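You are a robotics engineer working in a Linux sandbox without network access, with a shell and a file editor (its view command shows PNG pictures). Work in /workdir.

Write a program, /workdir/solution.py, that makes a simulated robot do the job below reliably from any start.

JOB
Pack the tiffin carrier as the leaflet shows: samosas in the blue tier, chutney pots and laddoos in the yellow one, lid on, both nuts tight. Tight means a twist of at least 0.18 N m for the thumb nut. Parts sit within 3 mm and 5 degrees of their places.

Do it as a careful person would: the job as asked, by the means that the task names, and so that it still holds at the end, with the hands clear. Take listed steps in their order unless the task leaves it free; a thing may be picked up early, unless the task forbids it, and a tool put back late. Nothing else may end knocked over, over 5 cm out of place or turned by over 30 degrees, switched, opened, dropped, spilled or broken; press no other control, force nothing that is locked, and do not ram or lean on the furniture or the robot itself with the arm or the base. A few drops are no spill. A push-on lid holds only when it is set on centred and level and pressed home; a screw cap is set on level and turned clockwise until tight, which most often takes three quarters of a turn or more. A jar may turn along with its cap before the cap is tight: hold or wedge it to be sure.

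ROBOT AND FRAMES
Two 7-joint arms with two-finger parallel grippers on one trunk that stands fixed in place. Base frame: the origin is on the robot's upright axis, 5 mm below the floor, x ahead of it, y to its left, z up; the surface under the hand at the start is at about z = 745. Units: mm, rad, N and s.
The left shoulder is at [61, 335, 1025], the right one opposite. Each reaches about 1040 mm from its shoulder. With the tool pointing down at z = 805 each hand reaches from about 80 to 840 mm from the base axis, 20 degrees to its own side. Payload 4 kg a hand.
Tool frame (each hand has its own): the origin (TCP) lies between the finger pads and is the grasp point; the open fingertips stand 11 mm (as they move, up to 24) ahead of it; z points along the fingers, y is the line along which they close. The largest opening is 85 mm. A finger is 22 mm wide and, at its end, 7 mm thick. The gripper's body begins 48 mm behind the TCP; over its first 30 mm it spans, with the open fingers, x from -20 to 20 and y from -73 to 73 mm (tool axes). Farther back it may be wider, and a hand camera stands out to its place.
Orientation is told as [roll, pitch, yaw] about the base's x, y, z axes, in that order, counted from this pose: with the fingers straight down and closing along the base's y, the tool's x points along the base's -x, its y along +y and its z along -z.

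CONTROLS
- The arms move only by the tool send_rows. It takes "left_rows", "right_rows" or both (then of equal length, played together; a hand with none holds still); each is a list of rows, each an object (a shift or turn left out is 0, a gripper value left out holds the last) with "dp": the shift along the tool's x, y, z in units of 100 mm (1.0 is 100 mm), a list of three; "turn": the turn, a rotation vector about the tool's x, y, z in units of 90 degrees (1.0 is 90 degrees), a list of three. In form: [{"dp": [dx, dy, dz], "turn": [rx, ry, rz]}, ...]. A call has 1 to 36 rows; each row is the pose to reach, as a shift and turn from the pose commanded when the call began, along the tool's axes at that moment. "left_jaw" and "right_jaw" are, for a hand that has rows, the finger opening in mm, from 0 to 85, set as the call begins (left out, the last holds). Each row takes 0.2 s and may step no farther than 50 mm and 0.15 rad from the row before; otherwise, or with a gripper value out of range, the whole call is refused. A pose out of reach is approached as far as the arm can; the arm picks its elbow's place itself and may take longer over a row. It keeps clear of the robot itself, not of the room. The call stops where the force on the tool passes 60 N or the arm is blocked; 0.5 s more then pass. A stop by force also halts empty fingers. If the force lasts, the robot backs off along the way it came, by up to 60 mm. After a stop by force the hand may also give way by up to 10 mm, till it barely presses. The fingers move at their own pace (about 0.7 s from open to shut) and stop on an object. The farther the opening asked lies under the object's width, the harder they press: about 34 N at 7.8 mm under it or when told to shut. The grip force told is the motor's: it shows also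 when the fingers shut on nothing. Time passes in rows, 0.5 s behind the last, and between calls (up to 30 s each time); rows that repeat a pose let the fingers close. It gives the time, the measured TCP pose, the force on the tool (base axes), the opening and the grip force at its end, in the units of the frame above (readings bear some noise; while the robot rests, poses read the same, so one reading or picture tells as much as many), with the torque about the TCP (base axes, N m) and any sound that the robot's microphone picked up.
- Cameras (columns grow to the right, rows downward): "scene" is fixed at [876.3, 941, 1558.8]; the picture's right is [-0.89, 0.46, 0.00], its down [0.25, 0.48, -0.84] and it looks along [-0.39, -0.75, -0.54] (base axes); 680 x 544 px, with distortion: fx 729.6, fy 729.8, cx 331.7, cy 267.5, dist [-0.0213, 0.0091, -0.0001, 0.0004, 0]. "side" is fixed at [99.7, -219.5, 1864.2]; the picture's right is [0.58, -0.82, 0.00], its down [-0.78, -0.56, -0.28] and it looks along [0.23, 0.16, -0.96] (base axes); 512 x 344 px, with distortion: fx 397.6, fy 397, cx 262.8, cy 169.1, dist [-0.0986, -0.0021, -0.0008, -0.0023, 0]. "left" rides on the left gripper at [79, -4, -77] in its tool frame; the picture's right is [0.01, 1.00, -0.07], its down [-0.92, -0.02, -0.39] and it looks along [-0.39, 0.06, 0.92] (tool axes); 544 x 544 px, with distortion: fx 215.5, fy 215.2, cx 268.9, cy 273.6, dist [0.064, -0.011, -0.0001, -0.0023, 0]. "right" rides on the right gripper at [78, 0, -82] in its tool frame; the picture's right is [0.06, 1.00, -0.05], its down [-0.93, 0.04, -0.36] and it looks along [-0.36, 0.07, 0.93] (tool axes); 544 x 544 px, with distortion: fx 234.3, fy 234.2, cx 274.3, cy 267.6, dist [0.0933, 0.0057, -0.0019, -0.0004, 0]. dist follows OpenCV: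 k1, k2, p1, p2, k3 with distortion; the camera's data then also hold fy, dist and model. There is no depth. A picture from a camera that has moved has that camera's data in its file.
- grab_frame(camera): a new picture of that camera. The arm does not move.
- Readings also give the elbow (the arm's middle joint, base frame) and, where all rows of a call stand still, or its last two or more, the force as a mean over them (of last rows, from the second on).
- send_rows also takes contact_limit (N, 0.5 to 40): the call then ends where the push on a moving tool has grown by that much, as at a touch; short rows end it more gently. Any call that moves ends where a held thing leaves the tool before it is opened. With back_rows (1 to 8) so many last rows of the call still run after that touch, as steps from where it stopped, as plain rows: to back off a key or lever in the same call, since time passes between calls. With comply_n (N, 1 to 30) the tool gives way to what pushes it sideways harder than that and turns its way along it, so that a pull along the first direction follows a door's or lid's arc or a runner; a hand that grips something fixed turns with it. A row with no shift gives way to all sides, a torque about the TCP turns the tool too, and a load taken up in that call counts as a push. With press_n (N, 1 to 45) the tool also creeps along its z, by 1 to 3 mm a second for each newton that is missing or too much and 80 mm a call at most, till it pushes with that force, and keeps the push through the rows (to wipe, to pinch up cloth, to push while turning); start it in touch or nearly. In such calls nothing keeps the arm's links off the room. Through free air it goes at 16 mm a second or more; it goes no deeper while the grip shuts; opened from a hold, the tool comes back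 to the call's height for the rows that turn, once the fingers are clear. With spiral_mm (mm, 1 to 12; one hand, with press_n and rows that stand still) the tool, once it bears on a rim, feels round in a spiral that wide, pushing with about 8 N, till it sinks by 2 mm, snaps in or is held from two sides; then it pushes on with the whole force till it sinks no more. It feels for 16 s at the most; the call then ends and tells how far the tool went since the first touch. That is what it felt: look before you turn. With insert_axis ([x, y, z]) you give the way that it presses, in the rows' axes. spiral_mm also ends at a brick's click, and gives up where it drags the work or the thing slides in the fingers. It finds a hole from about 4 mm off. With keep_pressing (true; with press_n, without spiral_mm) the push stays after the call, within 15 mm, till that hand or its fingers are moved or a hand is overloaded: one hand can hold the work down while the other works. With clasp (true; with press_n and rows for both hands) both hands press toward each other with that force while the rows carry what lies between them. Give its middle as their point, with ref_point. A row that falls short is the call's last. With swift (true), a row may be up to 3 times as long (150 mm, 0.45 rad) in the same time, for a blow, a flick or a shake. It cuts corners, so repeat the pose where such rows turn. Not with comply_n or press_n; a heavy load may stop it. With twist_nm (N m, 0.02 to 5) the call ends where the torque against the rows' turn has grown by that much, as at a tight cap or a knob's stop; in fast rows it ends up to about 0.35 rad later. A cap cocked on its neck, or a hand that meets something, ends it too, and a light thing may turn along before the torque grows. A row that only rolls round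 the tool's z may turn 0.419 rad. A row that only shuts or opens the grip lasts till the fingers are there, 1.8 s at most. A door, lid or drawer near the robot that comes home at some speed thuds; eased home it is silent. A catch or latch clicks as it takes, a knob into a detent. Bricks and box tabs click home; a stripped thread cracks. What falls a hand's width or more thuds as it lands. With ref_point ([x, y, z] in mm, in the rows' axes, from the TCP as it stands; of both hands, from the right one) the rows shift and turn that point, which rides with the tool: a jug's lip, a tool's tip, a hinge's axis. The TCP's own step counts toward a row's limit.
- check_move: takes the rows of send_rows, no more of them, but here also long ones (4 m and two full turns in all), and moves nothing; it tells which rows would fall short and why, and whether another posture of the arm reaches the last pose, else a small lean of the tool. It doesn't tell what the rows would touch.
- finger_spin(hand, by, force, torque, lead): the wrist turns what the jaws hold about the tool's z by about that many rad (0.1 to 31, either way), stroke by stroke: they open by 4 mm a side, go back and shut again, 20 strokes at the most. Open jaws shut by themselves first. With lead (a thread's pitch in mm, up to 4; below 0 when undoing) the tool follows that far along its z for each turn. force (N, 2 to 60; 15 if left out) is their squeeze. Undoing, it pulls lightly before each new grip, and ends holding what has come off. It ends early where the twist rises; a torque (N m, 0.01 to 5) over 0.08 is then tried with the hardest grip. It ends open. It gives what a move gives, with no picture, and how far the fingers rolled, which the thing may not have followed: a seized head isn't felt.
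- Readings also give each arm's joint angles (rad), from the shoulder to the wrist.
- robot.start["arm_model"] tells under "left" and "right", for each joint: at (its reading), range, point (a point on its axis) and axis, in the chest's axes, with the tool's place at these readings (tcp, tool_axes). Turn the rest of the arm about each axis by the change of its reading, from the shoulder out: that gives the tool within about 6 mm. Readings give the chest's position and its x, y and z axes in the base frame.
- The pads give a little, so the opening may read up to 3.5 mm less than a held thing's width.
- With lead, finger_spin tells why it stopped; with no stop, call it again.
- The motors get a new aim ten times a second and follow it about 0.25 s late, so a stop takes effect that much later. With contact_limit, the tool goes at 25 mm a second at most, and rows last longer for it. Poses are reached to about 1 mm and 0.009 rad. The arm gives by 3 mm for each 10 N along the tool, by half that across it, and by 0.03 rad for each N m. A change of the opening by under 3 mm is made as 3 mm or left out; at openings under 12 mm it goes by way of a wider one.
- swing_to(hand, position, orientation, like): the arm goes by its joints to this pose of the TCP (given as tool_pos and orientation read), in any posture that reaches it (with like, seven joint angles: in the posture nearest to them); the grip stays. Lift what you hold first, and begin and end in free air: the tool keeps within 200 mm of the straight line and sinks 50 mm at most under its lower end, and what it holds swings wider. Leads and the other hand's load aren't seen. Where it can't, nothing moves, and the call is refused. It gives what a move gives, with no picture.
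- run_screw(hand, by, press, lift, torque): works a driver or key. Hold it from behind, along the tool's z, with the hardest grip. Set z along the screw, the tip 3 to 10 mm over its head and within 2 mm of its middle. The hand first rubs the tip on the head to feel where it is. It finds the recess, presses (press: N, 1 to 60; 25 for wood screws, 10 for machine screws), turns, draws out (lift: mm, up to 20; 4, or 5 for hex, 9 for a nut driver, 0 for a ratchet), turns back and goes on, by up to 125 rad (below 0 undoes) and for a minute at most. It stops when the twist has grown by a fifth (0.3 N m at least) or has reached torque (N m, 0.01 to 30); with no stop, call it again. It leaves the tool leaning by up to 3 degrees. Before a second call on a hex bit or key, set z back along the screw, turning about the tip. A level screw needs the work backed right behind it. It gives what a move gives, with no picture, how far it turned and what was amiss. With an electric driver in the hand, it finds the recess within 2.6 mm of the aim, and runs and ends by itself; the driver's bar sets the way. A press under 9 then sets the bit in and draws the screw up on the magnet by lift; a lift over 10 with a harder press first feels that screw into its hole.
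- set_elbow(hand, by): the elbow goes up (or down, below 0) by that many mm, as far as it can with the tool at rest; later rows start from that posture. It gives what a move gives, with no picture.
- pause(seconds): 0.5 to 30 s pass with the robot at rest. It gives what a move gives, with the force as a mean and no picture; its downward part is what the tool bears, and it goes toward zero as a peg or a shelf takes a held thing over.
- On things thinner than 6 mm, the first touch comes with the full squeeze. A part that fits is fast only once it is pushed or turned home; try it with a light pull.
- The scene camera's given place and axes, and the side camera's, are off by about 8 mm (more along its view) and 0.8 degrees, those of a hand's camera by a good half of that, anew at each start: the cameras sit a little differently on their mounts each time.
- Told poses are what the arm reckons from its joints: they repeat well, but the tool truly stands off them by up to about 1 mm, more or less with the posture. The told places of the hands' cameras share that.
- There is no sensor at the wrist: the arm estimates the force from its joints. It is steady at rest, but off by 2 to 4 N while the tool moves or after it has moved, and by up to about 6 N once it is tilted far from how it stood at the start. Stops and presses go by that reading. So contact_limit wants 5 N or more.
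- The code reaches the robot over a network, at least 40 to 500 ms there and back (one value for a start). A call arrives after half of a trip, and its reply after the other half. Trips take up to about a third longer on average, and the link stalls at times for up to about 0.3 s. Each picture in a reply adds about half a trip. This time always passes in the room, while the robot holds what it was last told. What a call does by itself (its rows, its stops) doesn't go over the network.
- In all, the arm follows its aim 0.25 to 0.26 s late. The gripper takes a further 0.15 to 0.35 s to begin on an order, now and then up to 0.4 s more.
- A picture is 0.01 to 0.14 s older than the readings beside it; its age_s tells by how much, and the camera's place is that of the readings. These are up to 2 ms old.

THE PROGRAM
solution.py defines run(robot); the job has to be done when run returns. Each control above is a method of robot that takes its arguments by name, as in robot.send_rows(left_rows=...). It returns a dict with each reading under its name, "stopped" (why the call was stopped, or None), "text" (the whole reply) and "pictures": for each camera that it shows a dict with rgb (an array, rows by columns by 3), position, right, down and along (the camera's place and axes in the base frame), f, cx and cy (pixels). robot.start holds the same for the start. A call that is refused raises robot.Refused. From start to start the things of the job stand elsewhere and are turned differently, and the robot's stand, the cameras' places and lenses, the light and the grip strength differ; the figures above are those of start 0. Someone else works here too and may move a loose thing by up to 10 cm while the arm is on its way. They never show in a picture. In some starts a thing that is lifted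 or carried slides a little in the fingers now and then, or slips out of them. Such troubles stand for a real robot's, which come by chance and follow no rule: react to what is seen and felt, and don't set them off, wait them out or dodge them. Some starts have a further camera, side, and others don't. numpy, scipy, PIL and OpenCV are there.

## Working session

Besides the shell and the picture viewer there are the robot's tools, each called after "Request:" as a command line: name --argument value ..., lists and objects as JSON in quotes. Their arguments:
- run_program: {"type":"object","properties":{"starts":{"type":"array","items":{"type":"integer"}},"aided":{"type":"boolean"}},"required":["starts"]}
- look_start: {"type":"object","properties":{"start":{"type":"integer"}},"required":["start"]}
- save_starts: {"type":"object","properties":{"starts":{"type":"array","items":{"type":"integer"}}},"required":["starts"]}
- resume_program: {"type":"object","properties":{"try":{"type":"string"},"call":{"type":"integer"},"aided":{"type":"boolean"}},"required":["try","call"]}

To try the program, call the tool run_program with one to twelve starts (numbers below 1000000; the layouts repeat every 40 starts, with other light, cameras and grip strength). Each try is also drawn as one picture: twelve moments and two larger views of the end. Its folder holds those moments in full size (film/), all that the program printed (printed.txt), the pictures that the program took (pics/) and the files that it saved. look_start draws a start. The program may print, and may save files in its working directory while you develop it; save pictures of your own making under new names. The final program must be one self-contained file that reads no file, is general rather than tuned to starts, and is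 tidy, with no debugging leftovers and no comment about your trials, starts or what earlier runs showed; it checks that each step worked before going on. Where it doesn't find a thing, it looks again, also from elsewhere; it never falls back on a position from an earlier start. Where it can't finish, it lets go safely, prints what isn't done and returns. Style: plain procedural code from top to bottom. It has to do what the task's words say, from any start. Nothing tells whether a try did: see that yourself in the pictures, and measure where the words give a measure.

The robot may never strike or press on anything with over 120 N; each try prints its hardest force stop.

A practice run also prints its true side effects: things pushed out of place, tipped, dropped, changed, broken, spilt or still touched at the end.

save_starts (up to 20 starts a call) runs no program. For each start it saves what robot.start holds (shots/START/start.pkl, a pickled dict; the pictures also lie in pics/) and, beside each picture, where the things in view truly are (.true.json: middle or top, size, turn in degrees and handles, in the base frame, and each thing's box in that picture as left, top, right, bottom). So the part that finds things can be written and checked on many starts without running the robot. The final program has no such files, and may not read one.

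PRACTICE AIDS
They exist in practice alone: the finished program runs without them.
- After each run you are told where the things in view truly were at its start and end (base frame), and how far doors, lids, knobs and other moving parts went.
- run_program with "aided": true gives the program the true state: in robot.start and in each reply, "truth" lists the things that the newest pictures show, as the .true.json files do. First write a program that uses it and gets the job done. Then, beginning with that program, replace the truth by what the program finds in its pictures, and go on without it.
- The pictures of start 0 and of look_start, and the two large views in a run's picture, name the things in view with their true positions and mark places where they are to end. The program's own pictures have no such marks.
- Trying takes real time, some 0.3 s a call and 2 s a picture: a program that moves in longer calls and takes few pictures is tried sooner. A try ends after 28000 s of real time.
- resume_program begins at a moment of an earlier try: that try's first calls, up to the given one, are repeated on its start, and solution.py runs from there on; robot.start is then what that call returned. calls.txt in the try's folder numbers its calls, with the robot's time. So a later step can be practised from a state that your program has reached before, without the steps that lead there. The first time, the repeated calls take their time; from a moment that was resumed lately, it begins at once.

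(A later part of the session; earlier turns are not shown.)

```bash
cd /workdir && wc -l src/*.py && cat src/g_nuts.py && cat src/h_run.py && cat mk.sh
```

```text
   68 src/a_head.py
  149 src/b_shapes.py
  378 src/c_vision.py
  308 src/d_motion.py
  203 src/e_plan.py
  415 src/f_job.py
  121 src/g_nuts.py
   52 src/h_run.py
   96 src/z_debug.py
 1790 total


# ---------------------------------------------------------------- tightening the nuts

THREAD_PITCH = 1.0
LONG_STROKE, SHORT_STROKE = 2.1, 0.4
SEATING_TWIST = 0.16
TIGHTENING_TWISTS = (0.3, 0.3, 0.3, 0.25, 0.25, 0.21, 0.21)
NUT_OPENING = 37


def nut_gap(nut):
    return nut.p[2] - middle(the("lid"))[2]


def make_turner(hand, nut):
    """Where a hand stands to turn a nut, and the range in which its camera stays clear of the other hand.

    yaw is the tool's at the start of a stroke, and angle tells how far it has turned clockwise from there.
    """
    p = np.r_[nut.p[:2], middle(the("lid"))[2] + 5 + fingertip(GRIP["nut"][0])] - state.correction[hand][2]
    facing_lid = bearing(the("lid").p - nut.p)
    excess = max(0, winding(hand, p, tool_axes(facing_lid), near=5) - 5.65)
    yaw = facing_lid - excess if hand == "left" else facing_lid + LONG_STROKE
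    return SimpleNamespace(hand=hand, p=p, yaw=yaw, stroke=LONG_STROKE - excess, angle=0.0)


def turner_pose(turner, angle):
    return turner.p - THREAD_PITCH * angle / (2 * np.pi) * UP, tool_axes(turner.yaw - angle)


def reach_for_nut(turner):
    """Lowers the open fingers round a nut while the other hand stays where it is. Tells whether they got there."""
    hand = turner.hand
    turner.angle = turner.stroke / 2
    p, R = turner_pose(turner, turner.angle)
    state.resting.discard(hand)
    if not cross(hand, p + 40 * UP, R, NUT_OPENING + 3):
        return False
    settle(hand, p + 24 * UP, R)
    turner.p = turner.p + (state.aim[hand][0] - p) * [1, 1, 0]
    return not move_by(hand, -24 * UP, step=3, contact_limit=6)


def roll(turners, angles, step, jaw, **options):
    """Sets the jaws, then turns these hands together to these angles. Gives the reason if they were stopped."""
    count = 1 + int(max(abs(angle - t.angle) for t, angle in zip(turners, angles)) / step)
    paths = {t.hand: [state.aim[t.hand]] * 2 + [turner_pose(t, a) for a in np.linspace(t.angle, angle, count + 1)]
             for t, angle in zip(turners, angles)}
    stopped = play(paths, jaw, **options)
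    for t in turners:
        t.angle = wrap(t.yaw - yaw_and_lean(state.aim[t.hand][1])[0])
    return stopped


def has_nut(turner):
    return holds(turner.hand, SimpleNamespace(name="nut", width=GRIP["nut"][0] * state.scale))


def run_down(turners):
    """Turns these hands' nuts in step until one bears on the lid. Tells whether one does."""
    stroke = min(t.stroke for t in turners)
    for _ in range(int(10 * 2 * np.pi / stroke)):
        roll(turners, [0.0] * len(turners), 0.38, NUT_OPENING)
        stopped = roll(turners, [stroke] * len(turners), 0.25, 0, twist_nm=SEATING_TWIST)
        if stopped or not all(map(has_nut, turners)):
            return all(map(has_nut, turners))
    return False


def pull_tight(turners):
    """Runs the nuts down and then tries each one's twist, the other hand steadying the carrier by the other nut.

    The strokes that try the twist are short, since slipping fingers would wander off the nut in long ones. Where the
    pads slip before the full twist, a lower one, still above what the job asks, has to hold. Tells whether both did.
    """
    loose = turners
    for twist in TIGHTENING_TWISTS:
        if not run_down(loose):
            return False
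        starts = [0.0 if t.hand == "left" else t.stroke - SHORT_STROKE for t in turners]
        roll(turners, starts, 0.38, NUT_OPENING)
        roll(turners, starts, 0.38, 0)
        if not all(map(has_nut, turners)):
            return False
        loose = [t for t in turners if "twist" not in (roll([t], [t.angle + SHORT_STROKE], 0.04, 0, twist_nm=twist) or "")]
        if not loose:
            return True
    return False


def look_at_nuts(nuts):
    """Finds the carrier and notes which nuts are on their rods. Tells whether both are."""
    lid = the("lid")
    views = [tool_axes(bearing(lid.R[:, 0]) + side * np.pi / 2) for side in (-1, 1)]
    for hand in sorted(HANDS, key=lambda h: h in state.resting):
        pics = look_at_carrier(hand, min(views, key=lambda R: abs(winding(hand, lid.p, R) - 3.5)))
        for nut in nuts:
            nut.packed = locate(nut, pics) and any(off_place(nut, place) < 9 for place in places_for("nut"))
        if all(nut.packed for nut in nuts):
            return True
    return False


def tighten_nuts():
    """Tightens both nuts at once, a hand on each, since one alone would lever the tiers up. Tells whether they are tight."""
    nuts = sorted((t for t in state.things if t.kind == "nut"), key=lambda t: -t.p[1])
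    tight = False
    for attempt in range(5):
        if not look_at_nuts(nuts):
            return False
        tight = tight and max(map(nut_gap, nuts)) < 3
        if tight or attempt == 4:
            break
        turners = [make_turner(hand, nut) for hand, nut in zip(HANDS, nuts)]
        tight = all(map(reach_for_nut, sorted(turners, key=lambda t: t.hand in state.resting))) and pull_tight(turners)
        for hand in HANDS:
            if hand not in state.resting:
                set_jaw(hand, NUT_OPENING + 3)
                move_by(hand, 30 * UP, step=8)
    return tight


# ---------------------------------------------------------------- the job

LEAFLET = (("blue", "the blue tier on the frame"), ("samosa", "the samosas in the blue tier"),
           ("yellow", "the yellow tier on the blue one"), ("pot", "the chutney pots in the yellow tier"),
           ("laddoo", "the laddoos in the yellow tier"), ("lid", "the lid on"))


def do_job(to_do):
    """Takes the leaflet's steps in their order, striking each off the list when it has worked."""
    first_look()
    if not set_up_frame():
        return
    for kind, step in LEAFLET:
        if not pack(kind):
            return
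        to_do.remove(step)
    for _ in range(3):
        if not all(t.packed for t in state.things) or missing("nut"):
            if pack("nut") and tighten_nuts():
                to_do.clear()


def clear_hands():
    """Lowers what a hand may still hold until it rests, lets go and takes the hands away."""
    for hand in HANDS:
        state.aim[hand] = measured(hand)
        if hand not in state.resting:
            if state.held is not None:
                follow_hand(hand)
                move_by(hand, (state.board - 8 - lowest(state.held)) * UP, step=3, contact_limit=5)
                state.held = None
            set_jaw(hand, opening(hand) + 10)
            move_by(hand, -30 * state.aim[hand][1][:, 2], step=8)
    for hand in HANDS:
        park(hand)


def run(robot):
    state.__dict__.clear()
    state.__dict__.update(robot=robot, reading=robot.start, resting=set(), white={}, scale=1.02, board=750.0,
                          correction={hand: np.zeros((4, 3)) for hand in HANDS}, things=[], doubted=[], stack=[],
                          held=None, setbacks=0, carrier_lost=False, random=np.random.default_rng(0))
    state.aim = {hand: measured(hand) for hand in HANDS}
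    to_do = [step for _, step in LEAFLET] + ["both nuts tight"]
    for task in (lambda: do_job(to_do), clear_hands):
        try:
            task()
        except robot.Refused as refusal:
            print("The robot refused a move:", refusal)
    print("Not done: " + "; ".join(to_do) if to_do else "The tiffin carrier is packed and both nuts are tight.")
#!/bin/sh
cd /workdir
if [ "$1" = final ]; then cat src/[a-y]_*.py > solution.py; else cat src/[a-y]_*.py $1 src/z_debug.py > solution.py; fi
python3 -m py_compile solution.py
```

```bash
cd /workdir && cat nl.sh fl.sh lg.sh; ./nl.sh 032 260 | head -120; cat x/nut5.py
```

```text
#!/bin/sh
awk '/>tighten_nuts/{f=1} f' runs/$1*/log.txt | grep -vE 'settle|contact_limit|locate|_jaw|0.38 (37|0) = None' | sed -e "s/\.0\([],) ]\)/\1/g; s/  */ /g; s/^\([0-9]*\) \([0-9]*\) p[0-9]* /\1 \2 /; s/roll \[.\] \[.\]//; s/look_at_nuts.*= True/look/" | cut -c1-${2:-170}
#!/bin/sh
./lg.sh $1 $2 $3 400 | sed -e "s/{'\(left\|right\)_jaw': \([0-9.]*\)} \[[^]]*\] F \[[^]]*\] T [-0-9.]*/jaw \2/; s/^\([0-9]*\) [0-9]* /\1 /; s/{'contact_limit': \([0-9]*\)}/lim\1/; s/; the commanded.*//" | cut -c1-${4:-150}
#!/bin/sh
# lg.sh run from to
awk -v a=${2:-0} -v b=${3:-99999} '$1+0>=a && $1+0<=b' runs/$1*/log.txt | grep -vE 'locate_carrier.*= True|>put_into|>pick_up|(pick_up|put_into_carrier|feel_in|pack) = True|locate (blue|yellow|frame|lid).*P E.*True|locate (blue|yellow|frame|lid).*P \[.*True' | sed -e 's/\[ */[/g; s/  */ /g; s/stopped in row/STOP/; s/the force on the tool changed.*/contact/' | uniq | cut -c1-${4:-170}
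0 290 >tighten_nuts
4 292 look gaps[5.3 6.1] TRUE [513, -122] y-83 nuts[(857, 215), (857, 181)] [[800, 840], [839, 878]]
8 300 reach_for_nut = True 
11 310 reach_for_nut = True 
14 316 TRUE [513, -122] y-83 nuts[(857, 110), (857, 76)] [[800, 840], [839, 878]]
14 316  0.25 0 = stopped in row 12 (right hand): the torque grew by the amount asked; t l a1.84 T0.09 F2 w25 r a1.83 T0.11 F1 w25 0.16
14 316 run_down [2] = True 
18 325 TRUE [513, -122] y-82 nuts[(857, 87), (857, 75)] [[800, 840], [839, 878]]
18 325  0.04 0 = None l a0.40 T0.02 F2 w25 0.3
20 328 TRUE [513, -122] y-82 nuts[(857, 87), (857, 52)] [[800, 840], [839, 878]]
20 328  0.04 0 = None r a2.10 T0.18 F2 w25 0.3
23 336 TRUE [513, -122] y-82 nuts[(856, 326), (856, 291)] [[800, 840], [839, 878]]
23 336  0.25 0 = None l a2.10 T0.03 F2 w25 r a2.10 T0.09 F1 w25 0.16
26 342 TRUE [513, -121] y-83 nuts[(856, 308), (856, 271)] [[800, 840], [839, 878]]
26 342  0.25 0 = stopped in row 6 (right hand): the torque grew by the amount asked; th l a0.34 T-0.09 F1 w25 r a0.34 T0.01 F3 w25 0.16
26 342 run_down [2] = True 
30 350 TRUE [513, -121] y-83 nuts[(856, 285), (856, 272)] [[800, 840], [839, 878]]
30 350  0.04 0 = None l a0.40 T0.08 F1 w25 0.3
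32 354 TRUE [513, -122] y-83 nuts[(856, 285), (856, 249)] [[800, 840], [839, 878]]
32 354  0.04 0 = None r a2.10 T0.03 F2 w25 0.3
35 361 TRUE [513, -122] y-82 nuts[(856, 164), (856, 128)] [[800, 840], [839, 878]]
35 361  0.25 0 = None l a2.10 T0.06 F2 w24 r a2.10 T-0.02 F2 w25 0.16
38 367 TRUE [514, -122] y-82 nuts[(856, 143), (856, 110)] [[800, 840], [839, 878]]
38 367  0.25 0 = stopped in row 6 (left hand): the torque grew by the amount asked; the l a0.36 T0.03 F1 w24 r a0.35 T0.09 F1 w25 0.16
38 367 run_down [2] = True 
42 375 TRUE [513, -122] y-83 nuts[(856, 121), (856, 110)] [[800, 840], [839, 878]]
42 375  0.04 0 = None l a0.40 T0.08 F2 w25 0.3
44 378 TRUE [513, -122] y-83 nuts[(856, 121), (856, 87)] [[800, 840], [839, 878]]
44 378  0.04 0 = None r a2.10 T0.14 F3 w25 0.3
47 387 TRUE [513, -122] y-83 nuts[(855, 1), (855, 327)] [[800, 840], [839, 878]]
47 387  0.25 0 = None l a2.10 T0.03 F0 w25 r a2.10 T0.11 F1 w25 0.16
50 392 TRUE [513, -122] y-83 nuts[(855, 349), (855, 314)] [[800, 840], [839, 878]]
50 392  0.25 0 = stopped in row 6 (left hand): the torque grew by the amount asked; the l a0.21 T0.11 F2 w25 r a0.22 T0.08 F2 w25 0.16
50 392 run_down [2] = True 
54 403 TRUE [513, -122] y-83 nuts[(855, 325), (855, 315)] [[800, 840], [839, 878]]
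54 403  0.04 0 = None l a0.40 T0.06 F2 w25 0.25
56 406 TRUE [513, -122] y-83 nuts[(855, 325), (855, 291)] [[800, 840], [839, 878]]
56 406  0.04 0 = None r a2.10 T0.12 F1 w25 0.25
59 414 TRUE [514, -123] y-83 nuts[(855, 239), (855, 205)] [[800, 840], [839, 878]]
59 414  0.25 0 = stopped in row 10 (left hand): the torque grew by the amount asked; th l a1.50 T0.05 F2 w25 r a1.49 T-0.14 F2 w25 0.16
59 414 run_down [2] = True 
63 424 TRUE [513, -123] y-82 nuts[(855, 216), (855, 204)] [[800, 840], [839, 878]]
63 424  0.04 0 = None l a0.40 T-0.03 F1 w25 0.25
65 428 TRUE [513, -123] y-82 nuts[(855, 216), (855, 181)] [[800, 840], [839, 878]]
65 428  0.04 0 = None r a2.10 T0.02 F1 w25 0.25
68 435 TRUE [513, -122] y-82 nuts[(855, 96), (855, 61)] [[800, 840], [839, 878]]
68 435  0.25 0 = None l a2.10 T0.03 F2 w25 r a2.10 T0.03 F2 w25 0.16
71 441 TRUE [513, -122] y-83 nuts[(855, 56), (855, 20)] [[800, 840], [839, 878]]
71 441  0.25 0 = stopped in row 7 (left hand): the torque grew by the amount asked; the l a0.72 T0.19 F1 w25 r a0.72 T0.06 F1 w25 0.16
71 441 run_down [2] = True 
75 449 TRUE [513, -122] y-83 nuts[(855, 33), (855, 20)] [[800, 840], [839, 878]]
75 449  0.04 0 = None l a0.40 T0.08 F4 w25 0.21
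77 453 TRUE [513, -122] y-83 nuts[(855, 33), (855, 357)] [[800, 840], [839, 878]]
77 453  0.04 0 = None r a2.10 T0.01 F4 w25 0.21
80 461 TRUE [513, -122] y-83 nuts[(854, 273), (854, 236)] [[800, 840], [839, 878]]
80 461  0.25 0 = None l a2.10 T0.17 F1 w25 r a2.10 T0.01 F2 w25 0.16
83 468 TRUE [513, -122] y-83 nuts[(854, 197), (854, 159)] [[800, 840], [839, 878]]
83 468  0.25 0 = stopped in row 10 (left hand): the torque grew by the amount asked; th l a1.33 T0.08 F1 w25 r a1.33 T0.06 F0 w25 0.16
83 468 run_down [2] = True 
87 477 TRUE [513, -122] y-83 nuts[(854, 174), (854, 159)] [[800, 840], [839, 878]]
87 477  0.04 0 = None l a0.40 T0.09 F2 w25 0.21
89 480 TRUE [513, -122] y-83 nuts[(854, 174), (854, 136)] [[800, 840], [839, 878]]
89 480  0.04 0 = None r a2.10 T0.08 F2 w24 0.21
89 480 pull_tight [2] = False 
98 499 look gaps[2.5 2.8] TRUE [513, -122] y-83 nuts[(854, 174), (854, 136)] [[800, 840], [839, 878]]
101 505 reach_for_nut = True 
104 514 reach_for_nut = True 
107 520 TRUE [513, -122] y-83 nuts[(854, 105), (854, 68)] [[800, 840], [839, 878]]
107 520  0.25 0 = stopped in row 9 (left hand): the torque grew by the amount asked; the l a1.18 T0.15 F2 w25 r a1.19 T0.07 F2 w25 0.16
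107 520 run_down [2] = True 
111 528 TRUE [513, -122] y-83 nuts[(854, 82), (854, 68)] [[800, 840], [839, 878]]
111 528  0.04 0 = None l a0.40 T0.11 F2 w25 0.3
113 531 TRUE [513, -122] y-83 nuts[(854, 82), (854, 45)] [[800, 840], [839, 878]]
113 531  0.04 0 = None r a2.10 T-0.06 F2 w25 0.3
116 539 TRUE [513, -122] y-83 nuts[(854, 345), (854, 308)] [[800, 840], [839, 878]]
116 539  0.25 0 = stopped in row 11 (right hand): the torque grew by the amount asked; t l a1.70 T0.15 F1 w25 r a1.69 T0.09 F2 w25 0.16
116 539 run_down [2] = True 
120 548 TRUE [513, -122] y-83 nuts[(854, 322), (854, 308)] [[800, 840], [839, 878]]
120 548  0.04 0 = None l a0.40 T0.17 F3 w25 0.3
122 551 TRUE [513, -122] y-83 nuts[(853, 322), (853, 285)] [[800, 840], [839, 878]]
122 551  0.04 0 = None r a2.10 T0.09 F2 w25 0.3
125 558 TRUE [513, -122] y-83 nuts[(853, 202), (853, 165)] [[800, 840], [839, 878]]
125 558  0.25 0 = None l a2.10 T0.00 F2 w25 r a2.10 T0.01 F0 w25 0.16
128 567 TRUE [513, -122] y-83 nuts[(853, 80), (853, 45)] [[800, 840], [839, 878]]
128 567  0.25 0 = None l a2.10 T0.11 F2 w25 r a2.10 T-0.01 F1 w25 0.16
131 573 TRUE [513, -122] y-83 nuts[(853, 44), (853, 11)] [[800, 840], [839, 878]]
131 573  0.25 0 = stopped in row 6 (left hand): the torque grew by the amount asked; the l a0.60 T0.28 F1 w25 r a0.60 T0.02 F4 w25 0.16
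131 573 run_down [2] = True 
135 582 TRUE [513, -122] y-83 nuts[(853, 21), (853, 11)] [[800, 840], [839, 878]]
135 582  0.04 0 = None l a0.40 T0.08 F4 w25 0.3
137 585 TRUE [513, -122] y-83 nuts[(853, 21), (853, 348)] [[800, 840], [839, 878]]
137 585  0.04 0 = None r a2.10 T0.03 F1 w25 0.3
140 591 TRUE [513, -122] y-83 nuts[(853, 14), (853, 340)] [[800, 840], [839, 878]]
140 591  0.25 0 = stopped in row 5 (left hand): the torque grew by the amount asked; the l a0.13 T0.08 F0 w25 r a0.11 T0.01 F4 w25 0.16
140 591 run_down [2] = True 
144 599 TRUE [513, -122] y-83 nuts[(853, 351), (853, 340)] [[800, 840], [839, 878]]
144 599  0.04 0 = None l a0.40 T0.17 F3 w25 0.25
146 602 TRUE [513, -122] y-83 nuts[(853, 351), (853, 317)] [[800, 840], [839, 878]]
146 602  0.04 0 = None r a2.10 T-0.07 F1 w25 0.25
149 610 TRUE [513, -122] y-83 nuts[(852, 230), (852, 197)] [[800, 840], [839, 878]]
149 610  0.25 0 = None l a2.10 T-0.05 F2 w25 r a2.10 T0.09 F2 w25 0.16
152 616 TRUE [513, -122] y-82 nuts[(852, 179), (852, 150)] [[800, 840], [839, 878]]
152 616  0.25 0 = stopped in row 8 (left hand): the torque grew by the amount asked; the l a0.79 T-0.04 F2 w25 r a0.79 T-0.25 F4 w25 0.16
152 616 run_down [2] = True 
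156 625 TRUE [513, -122] y-83 nuts[(852, 175), (852, 151)] [[800, 839], [839, 878]]
156 625  0.04 0 = None l a0.40 T0.39 F1 w25 0.25
158 630 TRUE [513, -122] y-83 nuts[(852, 175), (852, 138)] [[800, 840], [839, 878]]
158 630  0.04 0 = stopped in row 13 (right hand): the torque grew by the amount asked; t r a2.09 T0.02 F1 w25 0.25
161 635 TRUE [514, -123] y-83 nuts[(852, 175), (852, 134)] [[800, 840], [839, 878]]
161 635  0.25 0 = stopped in row 5 (right hand): the torque grew by the amount asked; th l a0.02 T0.04 F2 w25 r a0.03 T-0.08 F3 w25 0.16
161 635 run_down [2] = True 
165 643 TRUE [513, -122] y-83 nuts[(852, 175), (852, 134)] [[800, 840], [839, 878]]
165 643  0.04 0 = stopped in row 5 (left hand): the torque grew by the amount asked; the l a0.01 T0.08 F2 w25 0.21
167 644 TRUE [513, -122] y-84 nuts[(852, 176), (852, 133)] [[800, 840], [839, 878]]
167 644  0.04 0 = stopped in row 5 (right hand): the torque grew by the amount asked; th r a1.70 T-0.03 F1 w25 0.21
170 650 TRUE [512, -124] y-83 nuts[(852, 176), (852, 134)] [[800, 840], [839, 878]]
170 650  0.25 0 = stopped in row 5 (left hand): the torque grew by the amount asked; the l a0.02 T0.14 F2 w26 r a0.02 T-0.17 F3 w25 0.16
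170 650 run_down [2] = True 
174 656 TRUE [514, -123] y-83 nuts[(852, 175), (852, 133)] [[800, 840], [839, 878]]
174 656  0.04 0 = stopped in row 5 (left hand): the torque grew by the amount asked; the l a0.01 T0.16 F1 w25 0.21

def resume(robot,f):
    import pickle
    s=pickle.load(open('/workdir/runs/'+f,'rb')); s=s[1] if isinstance(s,tuple) else s
    state.__dict__.update(s); state.robot=robot; state.reading=robot.start
    state.aim = {hand: measured(hand) for hand in HANDS}
_r0=roll
def roll(ts,an,step,jaw,**k):
    r=_r0(ts,an,step,jaw,**k)
    if k: state.robot.grab_frame(camera='left'); _log(_tr())
    return r
def run(robot):
    _T['limit']=260; _T['tlimit']=600
    resume(robot,'024_start0/state_176.pkl')
    print(tighten_nuts()); clear_hands()
```

```bash
cd /workdir && ./nl.sh 032 200 | tail -n +121 | grep -v TRUE | head -50; cat src/d_motion.py; cat src/z_debug.py
```

```text
176 657  0.04 0 = stopped in row 5 (right hand): the torque grew by the amount asked; th r a1.70 T-0.06 F2 w25 0.21
176 657 pull_tight [2] = False 
188 682 reach_for_nut = True 
192 693 reach_for_nut = True 
195 698  0.25 0 = stopped in row 5 (left hand): the torque grew by the amount asked; the l a0.03 T-0.07 F3 w26 r a0.04 T-0.19 F5 w25 0.16
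195 698 run_down [2] = True 
199 704  0.04 0 = stopped in row 6 (left hand): the torque grew by the amount asked; the l a0.08 T0.06 F2 w26 0.3
201 708  0.04 0 = None r a2.10 T0.21 F2 w26 0.3
204 714  0.25 0 = stopped in row 5 (left hand): the torque grew by the amount asked; the l a0.02 T-0.01 F2 w25 r a0.02 T-0.05 F2 w25 0.16
204 714 run_down [2] = True 
208 722  0.04 0 = None l a0.40 T0.40 F2 w25 0.3
210 724  0.04 0 = stopped in row 6 (right hand): the torque grew by the amount asked; th r a1.73 T-0.03 F1 w25 0.3
213 729  0.25 0 = stopped in row 5 (left hand): the torque grew by the amount asked; the l a0.02 T-0.02 F3 w26 r a0.02 T-0.20 F3 w25 0.16
213 729 run_down [2] = True 
217 738  0.04 0 = stopped in row 14 (left hand): the torque grew by the amount asked; th l a0.38 T0.06 F2 w25 0.3
219 741  0.04 0 = stopped in row 7 (right hand): the torque grew by the amount asked; th r a1.80 T0.02 F1 w25 0.3
222 746  0.25 0 = stopped in row 5 (left hand): the torque grew by the amount asked; the l a0.01 T-0.04 F3 w26 r a0.03 T-0.15 F4 w25 0.16
222 746 run_down [2] = True 
226 753  0.04 0 = stopped in row 6 (left hand): the torque grew by the amount asked; the l a0.07 T0.04 F1 w26 0.25
228 755  0.04 0 = stopped in row 6 (right hand): the torque grew by the amount asked; th r a1.71 T-0.10 F2 w25 0.25
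231 760  0.25 0 = stopped in row 5 (left hand): the torque grew by the amount asked; the l a0.01 T0.02 F2 w25 r a0.01 T-0.17 F2 w25 0.16
231 760 run_down [2] = True 
235 768  0.04 0 = None l a0.40 T0.17 F2 w25 0.25
237 770  0.04 0 = stopped in row 6 (right hand): the torque grew by the amount asked; th r a1.73 T-0.03 F2 w25 0.25
240 775  0.25 0 = stopped in row 5 (left hand): the torque grew by the amount asked; the l a0.03 T0.08 F2 w25 r a0.04 T-0.07 F5 w25 0.16
240 775 run_down [2] = True 
244 784  0.04 0 = None l a0.40 T0.22 F2 w25 0.21
246 786  0.04 0 = stopped in row 6 (right hand): the torque grew by the amount asked; th r a1.77 T0.07 F1 w25 0.21
249 791  0.25 0 = stopped in row 5 (left hand): the torque grew by the amount asked; the l a0.00 T-0.03 F3 w25 r a0.02 T-0.19 F3 w25 0.16
249 791 run_down [2] = True 
253 798  0.04 0 = stopped in row 6 (left hand): the torque grew by the amount asked; the l a0.03 T-0.03 F0 w25 0.21
255 799  0.04 0 = stopped in row 6 (right hand): the torque grew by the amount asked; th r a1.71 T-0.11 F2 w25 0.21
255 799 pull_tight [2] = False 
Traceback (most recent call last):
 File "solution.py", line 1801, in run
 try: _run(_Robot(robot))
 ~~~~^^^^^^^^^^^^^^^
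 File "solution.py", line 1709, in run
 print(tighten_nuts()); clear_hands()
 ~~~~~~~~~~~~^^
 File "solution.py", line 1743, in g
 try: r=f(*a,**k)
 ~^^^^^^^^
 File "solution.py", line 1631, in tighten_nuts
 if not look_at_nuts(nuts):
 ~~~~~~~~~~~~^^^^^^
 File "solution.py", line 1743, in g
 try: r=f(*a,**k)
 ~^^^^^^^^
 File "solution.py", line 1618, in look_at_nuts


# ---------------------------------------------------------------- moving the arms

PARK = {hand: np.array([270.0, 350.0 * SIDE[hand], 1060.0]) for hand in HANDS}


def measured(hand):
    angles = state.reading[hand + "_orientation"]
    return np.array(state.reading[hand + "_tool_pos"], float), Rotation.from_euler("xyz", angles).as_matrix() @ FINGERS_DOWN


def opening(hand):
    return state.reading[hand + "_grip_width"]


def squeeze(hand):
    return state.reading[hand + "_finger_force"]


def cruise_height():
    """The TCP height at which the hand, and anything in it, passes over the rods and the lid's handle."""
    return state.board + 36 + 132 * state.scale


def winding(hand, p, R, near=2.95):
    """How far the last joint is wound from its one end, 0 to 2 pi, with the tool in this pose."""
    turn = SIDE[hand] * (yaw_and_lean(R)[0] - bearing(p - HAND_LENGTH * R[:, 2] - SHOULDER[hand]))
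    return near + wrap(turn - near)


def wound(hand, p, amount):
    """The axes of the upright tool at p with this winding."""
    return tool_axes(bearing(p - SHOULDER[hand]) + SIDE[hand] * amount)


def reachable(hand, p, R):
    """Whether the arm takes this pose within its joints' ranges and clear of the other, parked hand."""
    wrist = p - HAND_LENGTH * R[:, 2]
    arm = wrist - SHOULDER[hand]
    length = norm(arm)
    if not 248 < length < 720 or apart(wrist, SHOULDER[hand]) < 170:
        return False
    slope = np.arcsin(arm[2] / length) - np.arccos((length ** 2 + FOREARM ** 2 - UPPER_ARM ** 2) / (2 * length * FOREARM))
    forearm = heading(bearing(arm)) * np.cos(slope) + UP * np.sin(slope)
    room = min(apart(p, PARK[OTHER[hand]]), apart(wrist, PARK[OTHER[hand]]))
    bend = np.arccos(np.clip(forearm @ R[:, 2], -1, 1))
    least_bend = 0.0 if R[2, 2] < -0.995 else 0.45
    return least_bend <= bend < 1.88 and room > 200 and 0.2 < winding(hand, p, R) < 5.65


def play(paths, jaw=None, **options):
    """Sends each of these hands through its poses, a row for each, in one call. Gives the reason if it was stopped."""
    for hand, poses in paths.items():
        p0, R0 = state.aim[hand]
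        options[hand + "_rows"] = [{"dp": ((p - p0) @ R0 / 100).tolist(),
                                    "turn": (rotation_vector(R0.T @ R) / (np.pi / 2)).tolist()} for p, R in poses]
        if jaw is not None:
            options[hand + "_jaw"] = float(np.clip(jaw, 0, 85))
    state.reading = state.robot.send_rows(**options)
    for hand, poses in paths.items():
        state.aim[hand] = measured(hand) if state.reading["stopped"] else poses[-1]
    return state.reading["stopped"]


def send(hand, poses, jaw=None, **options):
    """Sends the tool through any number of poses. Gives the reason if it was stopped."""
    poses = [pose for start, end in zip([state.aim[hand]] + poses, poses) for pose in line(start, end, 49)]
    for first in range(0, len(poses), 36):
        if play({hand: poses[first:first + 36]}, jaw, **options):
            break
    return state.reading["stopped"]


def line(start, end, step):
    """The poses along a straight move."""
    (p0, R0), (p1, R1) = start, end
    turn = rotation_vector(R1 @ R0.T)
    count = int(max(1, np.ceil(norm(p1 - p0) / step), np.ceil(norm(turn) / 0.145)))
    return [(p0 + (p1 - p0) * k / count, rotation(turn * k / count) @ R0) for k in range(1, count + 1)]


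def move(hand, p, R=None, step=30, jaw=None, **options):
    """Moves straight, by step mm a row. Gives the reason if it was stopped."""
    R = state.aim[hand][1] if R is None else R
    return send(hand, line(state.aim[hand], (p, R), step) + [(p, R)], jaw, **options)


def move_by(hand, shift, step=30, **options):
    return move(hand, state.aim[hand][0] + shift, step=step, **options)


def set_jaw(hand, jaw):
    aim = state.aim[hand]
    if send(hand, [aim] * 5, jaw):
        send(hand, [aim] * 3)


def travel(hand, p, R, jaw=None):
    """Goes up, across above everything, and down to a pose. Tells whether it got there."""
    if OTHER[hand] not in state.resting:
        park(OTHER[hand])
    state.resting.discard(hand)
    return cross(hand, p, R, jaw)


def wrist_turn(hand, p, R):
    """The turn about the vertical that takes the tool to a pose without passing the last joint's ends."""
    p0, R0 = state.aim[hand]
    now = winding(hand, p0, R0, np.pi - state.reading[hand + "_joint angles"][6])
    rough = SIDE[hand] * (winding(hand, p, R) - now)
    return rough + wrap(yaw_and_lean(R)[0] - yaw_and_lean(R0)[0] - rough)


def cross(hand, p, R, jaw=None):
    """Like travel, but leaves the other hand where it is."""
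    p0, R0 = state.aim[hand]
    (yaw0, lean0), (_, lean1) = yaw_and_lean(R0), yaw_and_lean(R)
    turn = wrist_turn(hand, p, R)
    a, b = (np.r_[q[:2], max(q[2], cruise_height())] for q in (p0, p))
    count = int(max(1, np.ceil(norm(b - a) / (35 if state.held else 48)), np.ceil((abs(turn) + norm(lean1 - lean0)) / 0.14)))
    poses = line((p0, R0), (a, R0), 30) + [(a, R0)] if a[2] > p0[2] + 1 else []
    poses += [(a + (b - a) * s, tool_axes(yaw0 + turn * s, lean0 + (lean1 - lean0) * s)) for s in np.arange(1, count + 1) / count]
    if b[2] > p[2] + 1:
        poses += [(b, R)] + line((b, R), (p, R), 25)
    stopped = send(hand, poses + [(p, R)], jaw)
    if arrived(hand, p, R):
        return True
    state.aim[hand] = measured(hand)
    if not stopped:
        unwind(hand)
    return False


def arrived(hand, p, R):
    p1, R1 = measured(hand)
    return norm(p1 - p) < 6 and norm(rotation_vector(R1 @ R.T)) < 0.05


def unwind(hand):
    """Brings an arm that fell short back to its plain posture, with the elbow up."""
    move_by(hand, max(0, cruise_height() + 60 - state.aim[hand][0][2]) * UP)
    p = PARK[hand] + [100, 0, 0]
    try:
        state.reading = state.robot.swing_to(hand=hand, position=p.tolist(), orientation=[0, 0, SIDE[hand] * 1.0],
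                                             like=[0, 0.2, 0, 1.8, 0, 1.15, np.pi - 1.0])
    except state.robot.Refused:
        pass
    state.aim[hand] = measured(hand)


def park(hand):
    cross(hand, PARK[hand], wound(hand, PARK[hand], 0.5))
    state.resting.add(hand)


def settle(hand, p, R, lever=0.0):
    """Puts the tool exactly over p. The joints stick a little, so it always comes in from the same side."""
    bias, twist = np.zeros(3), 0.0
    detour = spin(bearing(p - SHOULDER[hand])) @ [0, 4, 5]
    for _ in range(5):
        goal = (p + bias, spin(twist) @ R)
        aside = (goal[0] + detour, spin(0.03) @ goal[1])
        send(hand, line(state.aim[hand], aside, 25) + [aside] + line(aside, goal, 3.5) + [goal])
        p1, R1 = measured(hand)
        error, turn = p - p1, rotation_vector(R @ R1.T)[2]
        if norm(error[:2]) + abs(turn) * lever < 0.45:
            break
        bias, twist = bias + error, twist + turn


# ---------------------------------------------------------------- looking

def picture(hand):
    data = state.robot.grab_frame(camera=hand)["pictures"][hand]
    return make_picture(hand, data, measured(hand), opening(hand))


def view_place(target, R, ahead, aside):
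    """The TCP's place at cruise height from which the camera sees the target at these slopes off the tool's axis."""
    ray = R @ [-ahead, aside, 1]
    offset = R @ CAMERA_MOUNT
    return target - offset + ray * (cruise_height() + offset[2] - target[2]) / ray[2]


def pictures_of(hand, target, slopes, R=None):
    """Pictures of a point from above, one for each pair of slopes, from as near as the arm gets."""
    R = state.aim[hand][1] if R is None else R
    pics = []
    for ahead, aside in slopes:
        p = view_place(target, R, ahead, aside)
        outward = (p - HAND_LENGTH * R[:, 2] - SHOULDER[hand]) * [1, 1, 0]
        p += outward * (np.clip(norm(outward), 220, 675) / norm(outward) - 1)
        amount = winding(hand, p, R, winding(hand, target, R))
        if travel(hand, p, spin(SIDE[hand] * (np.clip(amount, 0.2, 5.65) - amount)) @ R):
            pics.append(picture(hand))
    return pics


def views_round(thing):
    """Close, slanting pictures of a thing from all round, as far as there is room for the hand."""
    hand = min(HANDS, key=lambda h: abs(apart(thing.p, SHOULDER[h]) - 420))
    points = obstacles(thing, thing.p)
    pics = []
    for amount in np.linspace(0.4, 5.5, 6):
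        R = wound(hand, thing.p, amount)
        places = [middle(thing) - R @ [ahead, 0, height] for height in (65, 85, 110, 150) for ahead in (-50, 0, 80)]
        places = [p for p in places if within_reach(hand, p, R) and clearance(p, R, 70, 70, points) > 8]
        if places and travel(hand, places[0], R, 70):
            pics.append(picture(hand))
    return pics


def survey(hand, shift=(0, 0, 0)):
    """Pictures of one hand's half of the work from high above."""
    pics = []
    for x, y in ((480, 320), (650, 300), (600, 80), (470, 40)):
        p = np.array([x, y * SIDE[hand], 1070.0]) + shift
        if travel(hand, p, wound(hand, p, 0.3), jaw=50):
            pics.append(picture(hand))
    return pics


def calibration_views(hand, target):
    """Pictures with the wrist turned and leaning in many ways, which tell how the camera sits on the hand."""
    pics = []
    outward = bearing(target - SHOULDER[hand])
    for amount, way, lean in ((0.8, 1.9, 0.5), (1.6, 0, 0), (2.8, -1.9, 0.5), (4.0, 1.9, 0.45), (5.0, 0, 0)):
        R = rotation(lean * heading(outward + SIDE[hand] * way + np.pi / 2)) @ wound(hand, target, amount)
        if travel(hand, view_place(target, R, 0.1, 0) - 25 * R[:, 2], R):
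            pics.append(picture(hand))
    return pics


def first_look():
    """Calibrates the hand cameras on the coloured things, then finds all things and the board's height."""
    pics = []
    for hand in HANDS:
        overview = survey(hand)
        for pic in overview:
            detect(TIERS, [pic])
            detect(("pot", "samosa"), [pic])
        depth = np.mean([t.p[0] for t in state.things] or [WORK_MIDDLE[0]])
        target = np.array([np.clip(depth + 30, 440, 560), 100 * SIDE[hand] - 40, state.board])
        pics += overview + calibration_views(hand, target)
    if state.things:
        fit(state.things, pics, (14, 10, 7, 4, 3, 2), calibrate=True)
        state.board = np.median([t.p[2] for t in state.things])
    state.things = []
    detect_all(pics)
    if state.things:
        fit(state.things, pics, (3, 2, 1.5, 1.5), calibrate=True)
        state.board = np.median([t.p[2] for t in state.things])
    state.footings = [t.p[:2] for t in state.things if abs(t.p[2] - state.board) < 3 and tilt(t) < 0.05]
    state.back = max((t.p[0] for t in state.things), default=WORK_MIDDLE[0]) + 45


def detect_all(pics, height=0.0):
    for kinds in (TIERS, ("lid",), ("frame",), SMALL):
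        detect(kinds, pics, height)


def search(kind):
    """Looks over the whole work for missing things, from other places each time."""
    pics = []
    for shift in ((0, 0, 0), (-70, 40, -60), (10, -50, 0)):
        if missing(kind):
            for hand in HANDS:
                pics += survey(hand, shift)
            if state.stack:
                locate_carrier(pics)
            for thing in [t for t in state.things if not t.packed and agreement(t, nearest_pictures(t, pics), 2) < 0.5]:
                forget(thing)
            for height in (0, 25, 50, 75, 95):
                detect_all(pics, height)
    return not missing(kind)


def forget(thing):
    state.things = [t for t in state.things if t is not thing]


def locate_carrier(pics):
    """Finds the carrier by its topmost part, and takes along all that is packed. Tells whether it was seen."""
    top = state.stack[-1]
    p, R = top.p, top.R
    if not locate(top, pics):
        return False
    turn = spin(wrap(bearing(top.R[:, 0]) - bearing(R[:, 0]), np.pi))
    top.R = turn @ R
    for thing in state.things:
        if thing.packed and thing is not top:
            thing.p, thing.R = top.p + turn @ (thing.p - p), turn @ thing.R
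    frame = state.stack[0]
    if top is not frame:
        frame.p, frame.R = at(top, -SEAT[top.kind] * UP), top.R
        fit_rods(frame, pics, 0.5)
    return True


def check_neighbours(thing, pics):
    """Finds anew the things round this one that are no longer where they were."""
    for other in state.things:
        if other is thing or (other.packed and other is not state.stack[-1]) or apart(other.p, thing.p) > 230:
            continue
        clear = [pic for pic in pics if in_view(pic, at(other, SHAPES[other.kind].parts[0][0])).mean() > 0.7]
        if clear and agreement(other, clear, 2.5) < 0.45:
            locate_carrier(pics) if other.packed else locate(other, pics)


import pickle, time, traceback
_LOG=[]; _PICS=[]; _T={'truth':[]}; _N={}
np.set_printoptions(precision=1,suppress=True,linewidth=200)
_NAMES={'tiffin frame':'frame','blue tier':'blue','yellow tier':'yellow','samosa':'samosa','chutney pot':'pot','laddoo':'laddoo','tiffin lid':'lid','thumb nut':'nut'}
def _log(*a): _LOG.append('%d %.0f p%d %s'%(_N.get('calls',0),state.reading['clock'],len(_PICS),'  '*_N.get('depth',0))+' '.join(str(x) for x in a))
def _err(t):
    H={'frame':105.6,'lid':39}.get(t.kind,SHAPES[t.kind].height); best=None
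    for q in _T['truth']:
        if _NAMES.get(q['name'])!=t.kind: continue
        cc=np.array(q['centre'],float); y=np.radians(q['yaw']); c=at(t,[0,0,H/2])
        if t.kind=='samosa': y+=np.pi/2; cc-=5.65*state.scale*heading(y)
        per=SHAPES[t.kind].period
        e=np.r_[c-cc,np.degrees(wrap(bearing(t.R[:,0])-y,per)) if per else 0,q['tilt']]
        if best is None or norm(e[:3])<norm(best[:3]): best=e
    return '' if best is None else ' E%s'%best
def _d(t):
    if isinstance(t,SimpleNamespace):
        if hasattr(t,'kind'): return '%s%s y%.1f t%.1f s%.2f%s'%(t.kind,t.p,np.degrees(bearing(t.R[:,0])),np.degrees(tilt(t)),t.score,'P' if t.packed else '')+_err(t)
        if hasattr(t,'grip'): return 'way(%s c%.0f %s lean%.2f to %s%s)'%(t.hand,t.cost,t.grip.name,norm(lean_of(-t.grip.R[:,2])),t.place.anchor.kind,at(t.place.anchor,t.place.local))
        return ''
    if isinstance(t,list): return '[%d]'%len(t)
    if isinstance(t,np.ndarray): return str(t) if t.shape==(3,) else ''
    return str(t)[:70]
def _wrap(name,enter=False,extra=None):
    if name not in globals(): return
    f=globals()[name]
    def g(*a,**k):
        if enter: _log('>'+name,*map(_d,a))
        if name in ('pack','tighten_nuts'):
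            pickle.dump({k:v for k,v in vars(state).items() if k!='robot'},open('state_%d.pkl'%_N.get('calls',0),'wb'))
        _N['depth']=_N.get('depth',0)+1
        try: r=f(*a,**k)
        finally: _N['depth']-=1
        key=name+('' if r is None or (len(r) if isinstance(r,list) else r) else '!'); _N[key]=_N.get(key,0)+1
        _log(name,*([] if enter else map(_d,a)),'=',_d(r),extra(*a,**k) if extra else ''); return r
    globals()[name]=g
for _n in ('pack','nudge','pick_up','set_down','put_into_carrier','feel_in','search','tighten','tighten_nuts'): _wrap(_n,True)
for _n in ('locate','plan','forget','unwind','look_round','find_lie'): _wrap(_n)
_wrap('locate_carrier',extra=lambda p:_d(state.stack[0]))
_wrap('inspect',extra=lambda h,k:' '.join('%s%s'%(min(((t.p-at(q.anchor,q.local))@spin(bearing(q.anchor.R@q.local)) for q in places_for(k)),key=norm),'P' if t.packed else '-') for t in state.things if t.kind==k and apart(t.p,the('frame').p)<100)+_rel())
_wrap('fit_in_hand',extra=lambda h,p:'%s in%s'%(_d(state.held),state.in_hand[0]))
_wrap('close_gently',extra=lambda h,w,s:'%.2f %.1f'%(w-_T['jaw'],squeeze(h)))
_wrap('settle',extra=lambda h,p,R,l=0:'e%s %s'%(measured(h)[0]-p,rotation_vector(measured(h)[1]@R.T)*1e3))
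_wrap('first_look',extra=lambda:'scale %.3f board %.1f\n'%(state.scale,state.board)+'\n'.join(map(_d,state.things)))
def _tr(*a):
    tr=_T['truth']; f=[q for q in tr if 'frame' in q['name']]
    if not f: return ''
    f=f[0]; Rf=spin(np.radians(f['yaw']))
    return 'TRUE %s y%s nuts%s %s'%(f['centre'][:2],f['yaw'],[(q['centre'][2],(q['yaw']-f['yaw'])%360) for q in sorted(tr,key=lambda q:-q['centre'][1]) if 'nut' in q['name'] and 'thumb' in q['name']],[q['foot_top_z'] for q in tr if q['name'] in ('yellow tier','tiffin lid')])
def _probe(ts,an,step,jaw,**k):
    o=' '.join('%s a%.2f T%.2f F%.0f w%.0f'%(t.hand[0],t.angle,state.reading[t.hand+'_torque'][2],norm(state.reading[t.hand+'_wrist_force']),opening(t.hand)) for t in ts)
    return o+' '+str(k.get('twist_nm',''))
_wrap('roll',extra=_probe); _wrap('reach_for_nut'); _wrap('run_down'); _wrap('pull_tight')
_wrap('look_at_nuts',extra=lambda n:'gaps%s '%(np.array([nut_gap(t) for t in n]))+_tr())
_let_go=let_go
def let_go(hand,grip):
    t=state.held; p,R=measured(hand); _T['rel']=(t,p+R@state.in_hand[0],R*[1,-np.sign(state.in_hand[0][1]),1]); _let_go(hand,grip)
def _rel():
    if 'rel' not in _T: return ''
    t,p,R=_T.pop('rel'); g=min((at(q.anchor,q.local) for q in places_for(t.kind)),key=lambda g:norm(g-p))
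    return ' REL aim%s fall%s'%((p-g)@R,(t.p-p)@R)
_cross=cross
def cross(hand,p,R,jaw=None):
    global _goal
    _goal=(p,R); return _cross(hand,p,R,jaw)
_arrived=arrived
def arrived(hand,p,R):
    r=_arrived(hand,p,R)
    if not r: _log('SHORT',hand,p,measured(hand)[0],rotation_vector(measured(hand)[1]@R.T)*1e3,state.reading[hand+'_joint angles'],reachable(hand,p,R),'%.2f'%winding(hand,p,R))
    return r
class _Robot:
    def __init__(s,r): s.r=r; s.start=r.start; s.Refused=r.Refused
    def __getattr__(s,n):
        def f(**k):
            if _N.get('calls',0)>_T.get('limit',2200) or state.__dict__.get('reading',s.start)['clock']-s.start['clock']>_T.get('tlimit',4200): raise RuntimeError('LIMIT')
            r=getattr(s.r,n)(**k); _N['calls']=_N.get('calls',0)+1
            if n=='grab_frame':
                h=k['camera']; _T['truth']=r.get('truth',[]); c={a:b for a,b in r['pictures'][h].items() if a!='rgb'}
                c.update(tool=measured(h),jaw=opening(h),hand=h,truth=_T['truth'],call=_N['calls'],things=pickle.dumps((state.things,state.held,state.stack))); _PICS.append(c)
            elif n!='check_move':
                h=k.get('hand') or ('left' if 'left_rows' in k else 'right'); o={a:(round(b,1) if isinstance(b,float) and b>1 else b) for a,b in k.items() if not a.endswith('rows')}
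                _T['jaw']=k.get(h+'_jaw',_T.get('jaw')); tail=r['text'].split(']]')[-1].strip()
                if tail or r['stopped'] or (o and (len(k.get(h+'_rows',[]))<=4 or list(o)!=[h+'_jaw'])):
                    _log('.',h[0],o,r[h+'_tool_pos'],'F',r[h+'_wrist_force'],'T',r[h+'_torque'][2],'j%.2f'%r[h+'_joint angles'][6] if n=='finger_spin' else '','w',r[h+'_grip_width'],r[h+'_finger_force'],(tail or r['stopped'] or '')[:150].replace('\n',' '))
            return r
        return f
_run=run
def run(robot):
    t0=time.process_time()
    try: _run(_Robot(robot))
    except Exception: _LOG.append(traceback.format_exc()); print(traceback.format_exc()[-500:])
    open('log.txt','w').write('\n'.join(_LOG)+'\n')
    pickle.dump((_PICS,{k:v for k,v in vars(state).items() if k!='robot'}),open('dbg.pkl','wb'))
    print('cpu %.0f'%(time.process_time()-t0),{k:v for k,v in _N.items() if '!' in k or k in('settle','search','unwind','set_down','look_round')})
```

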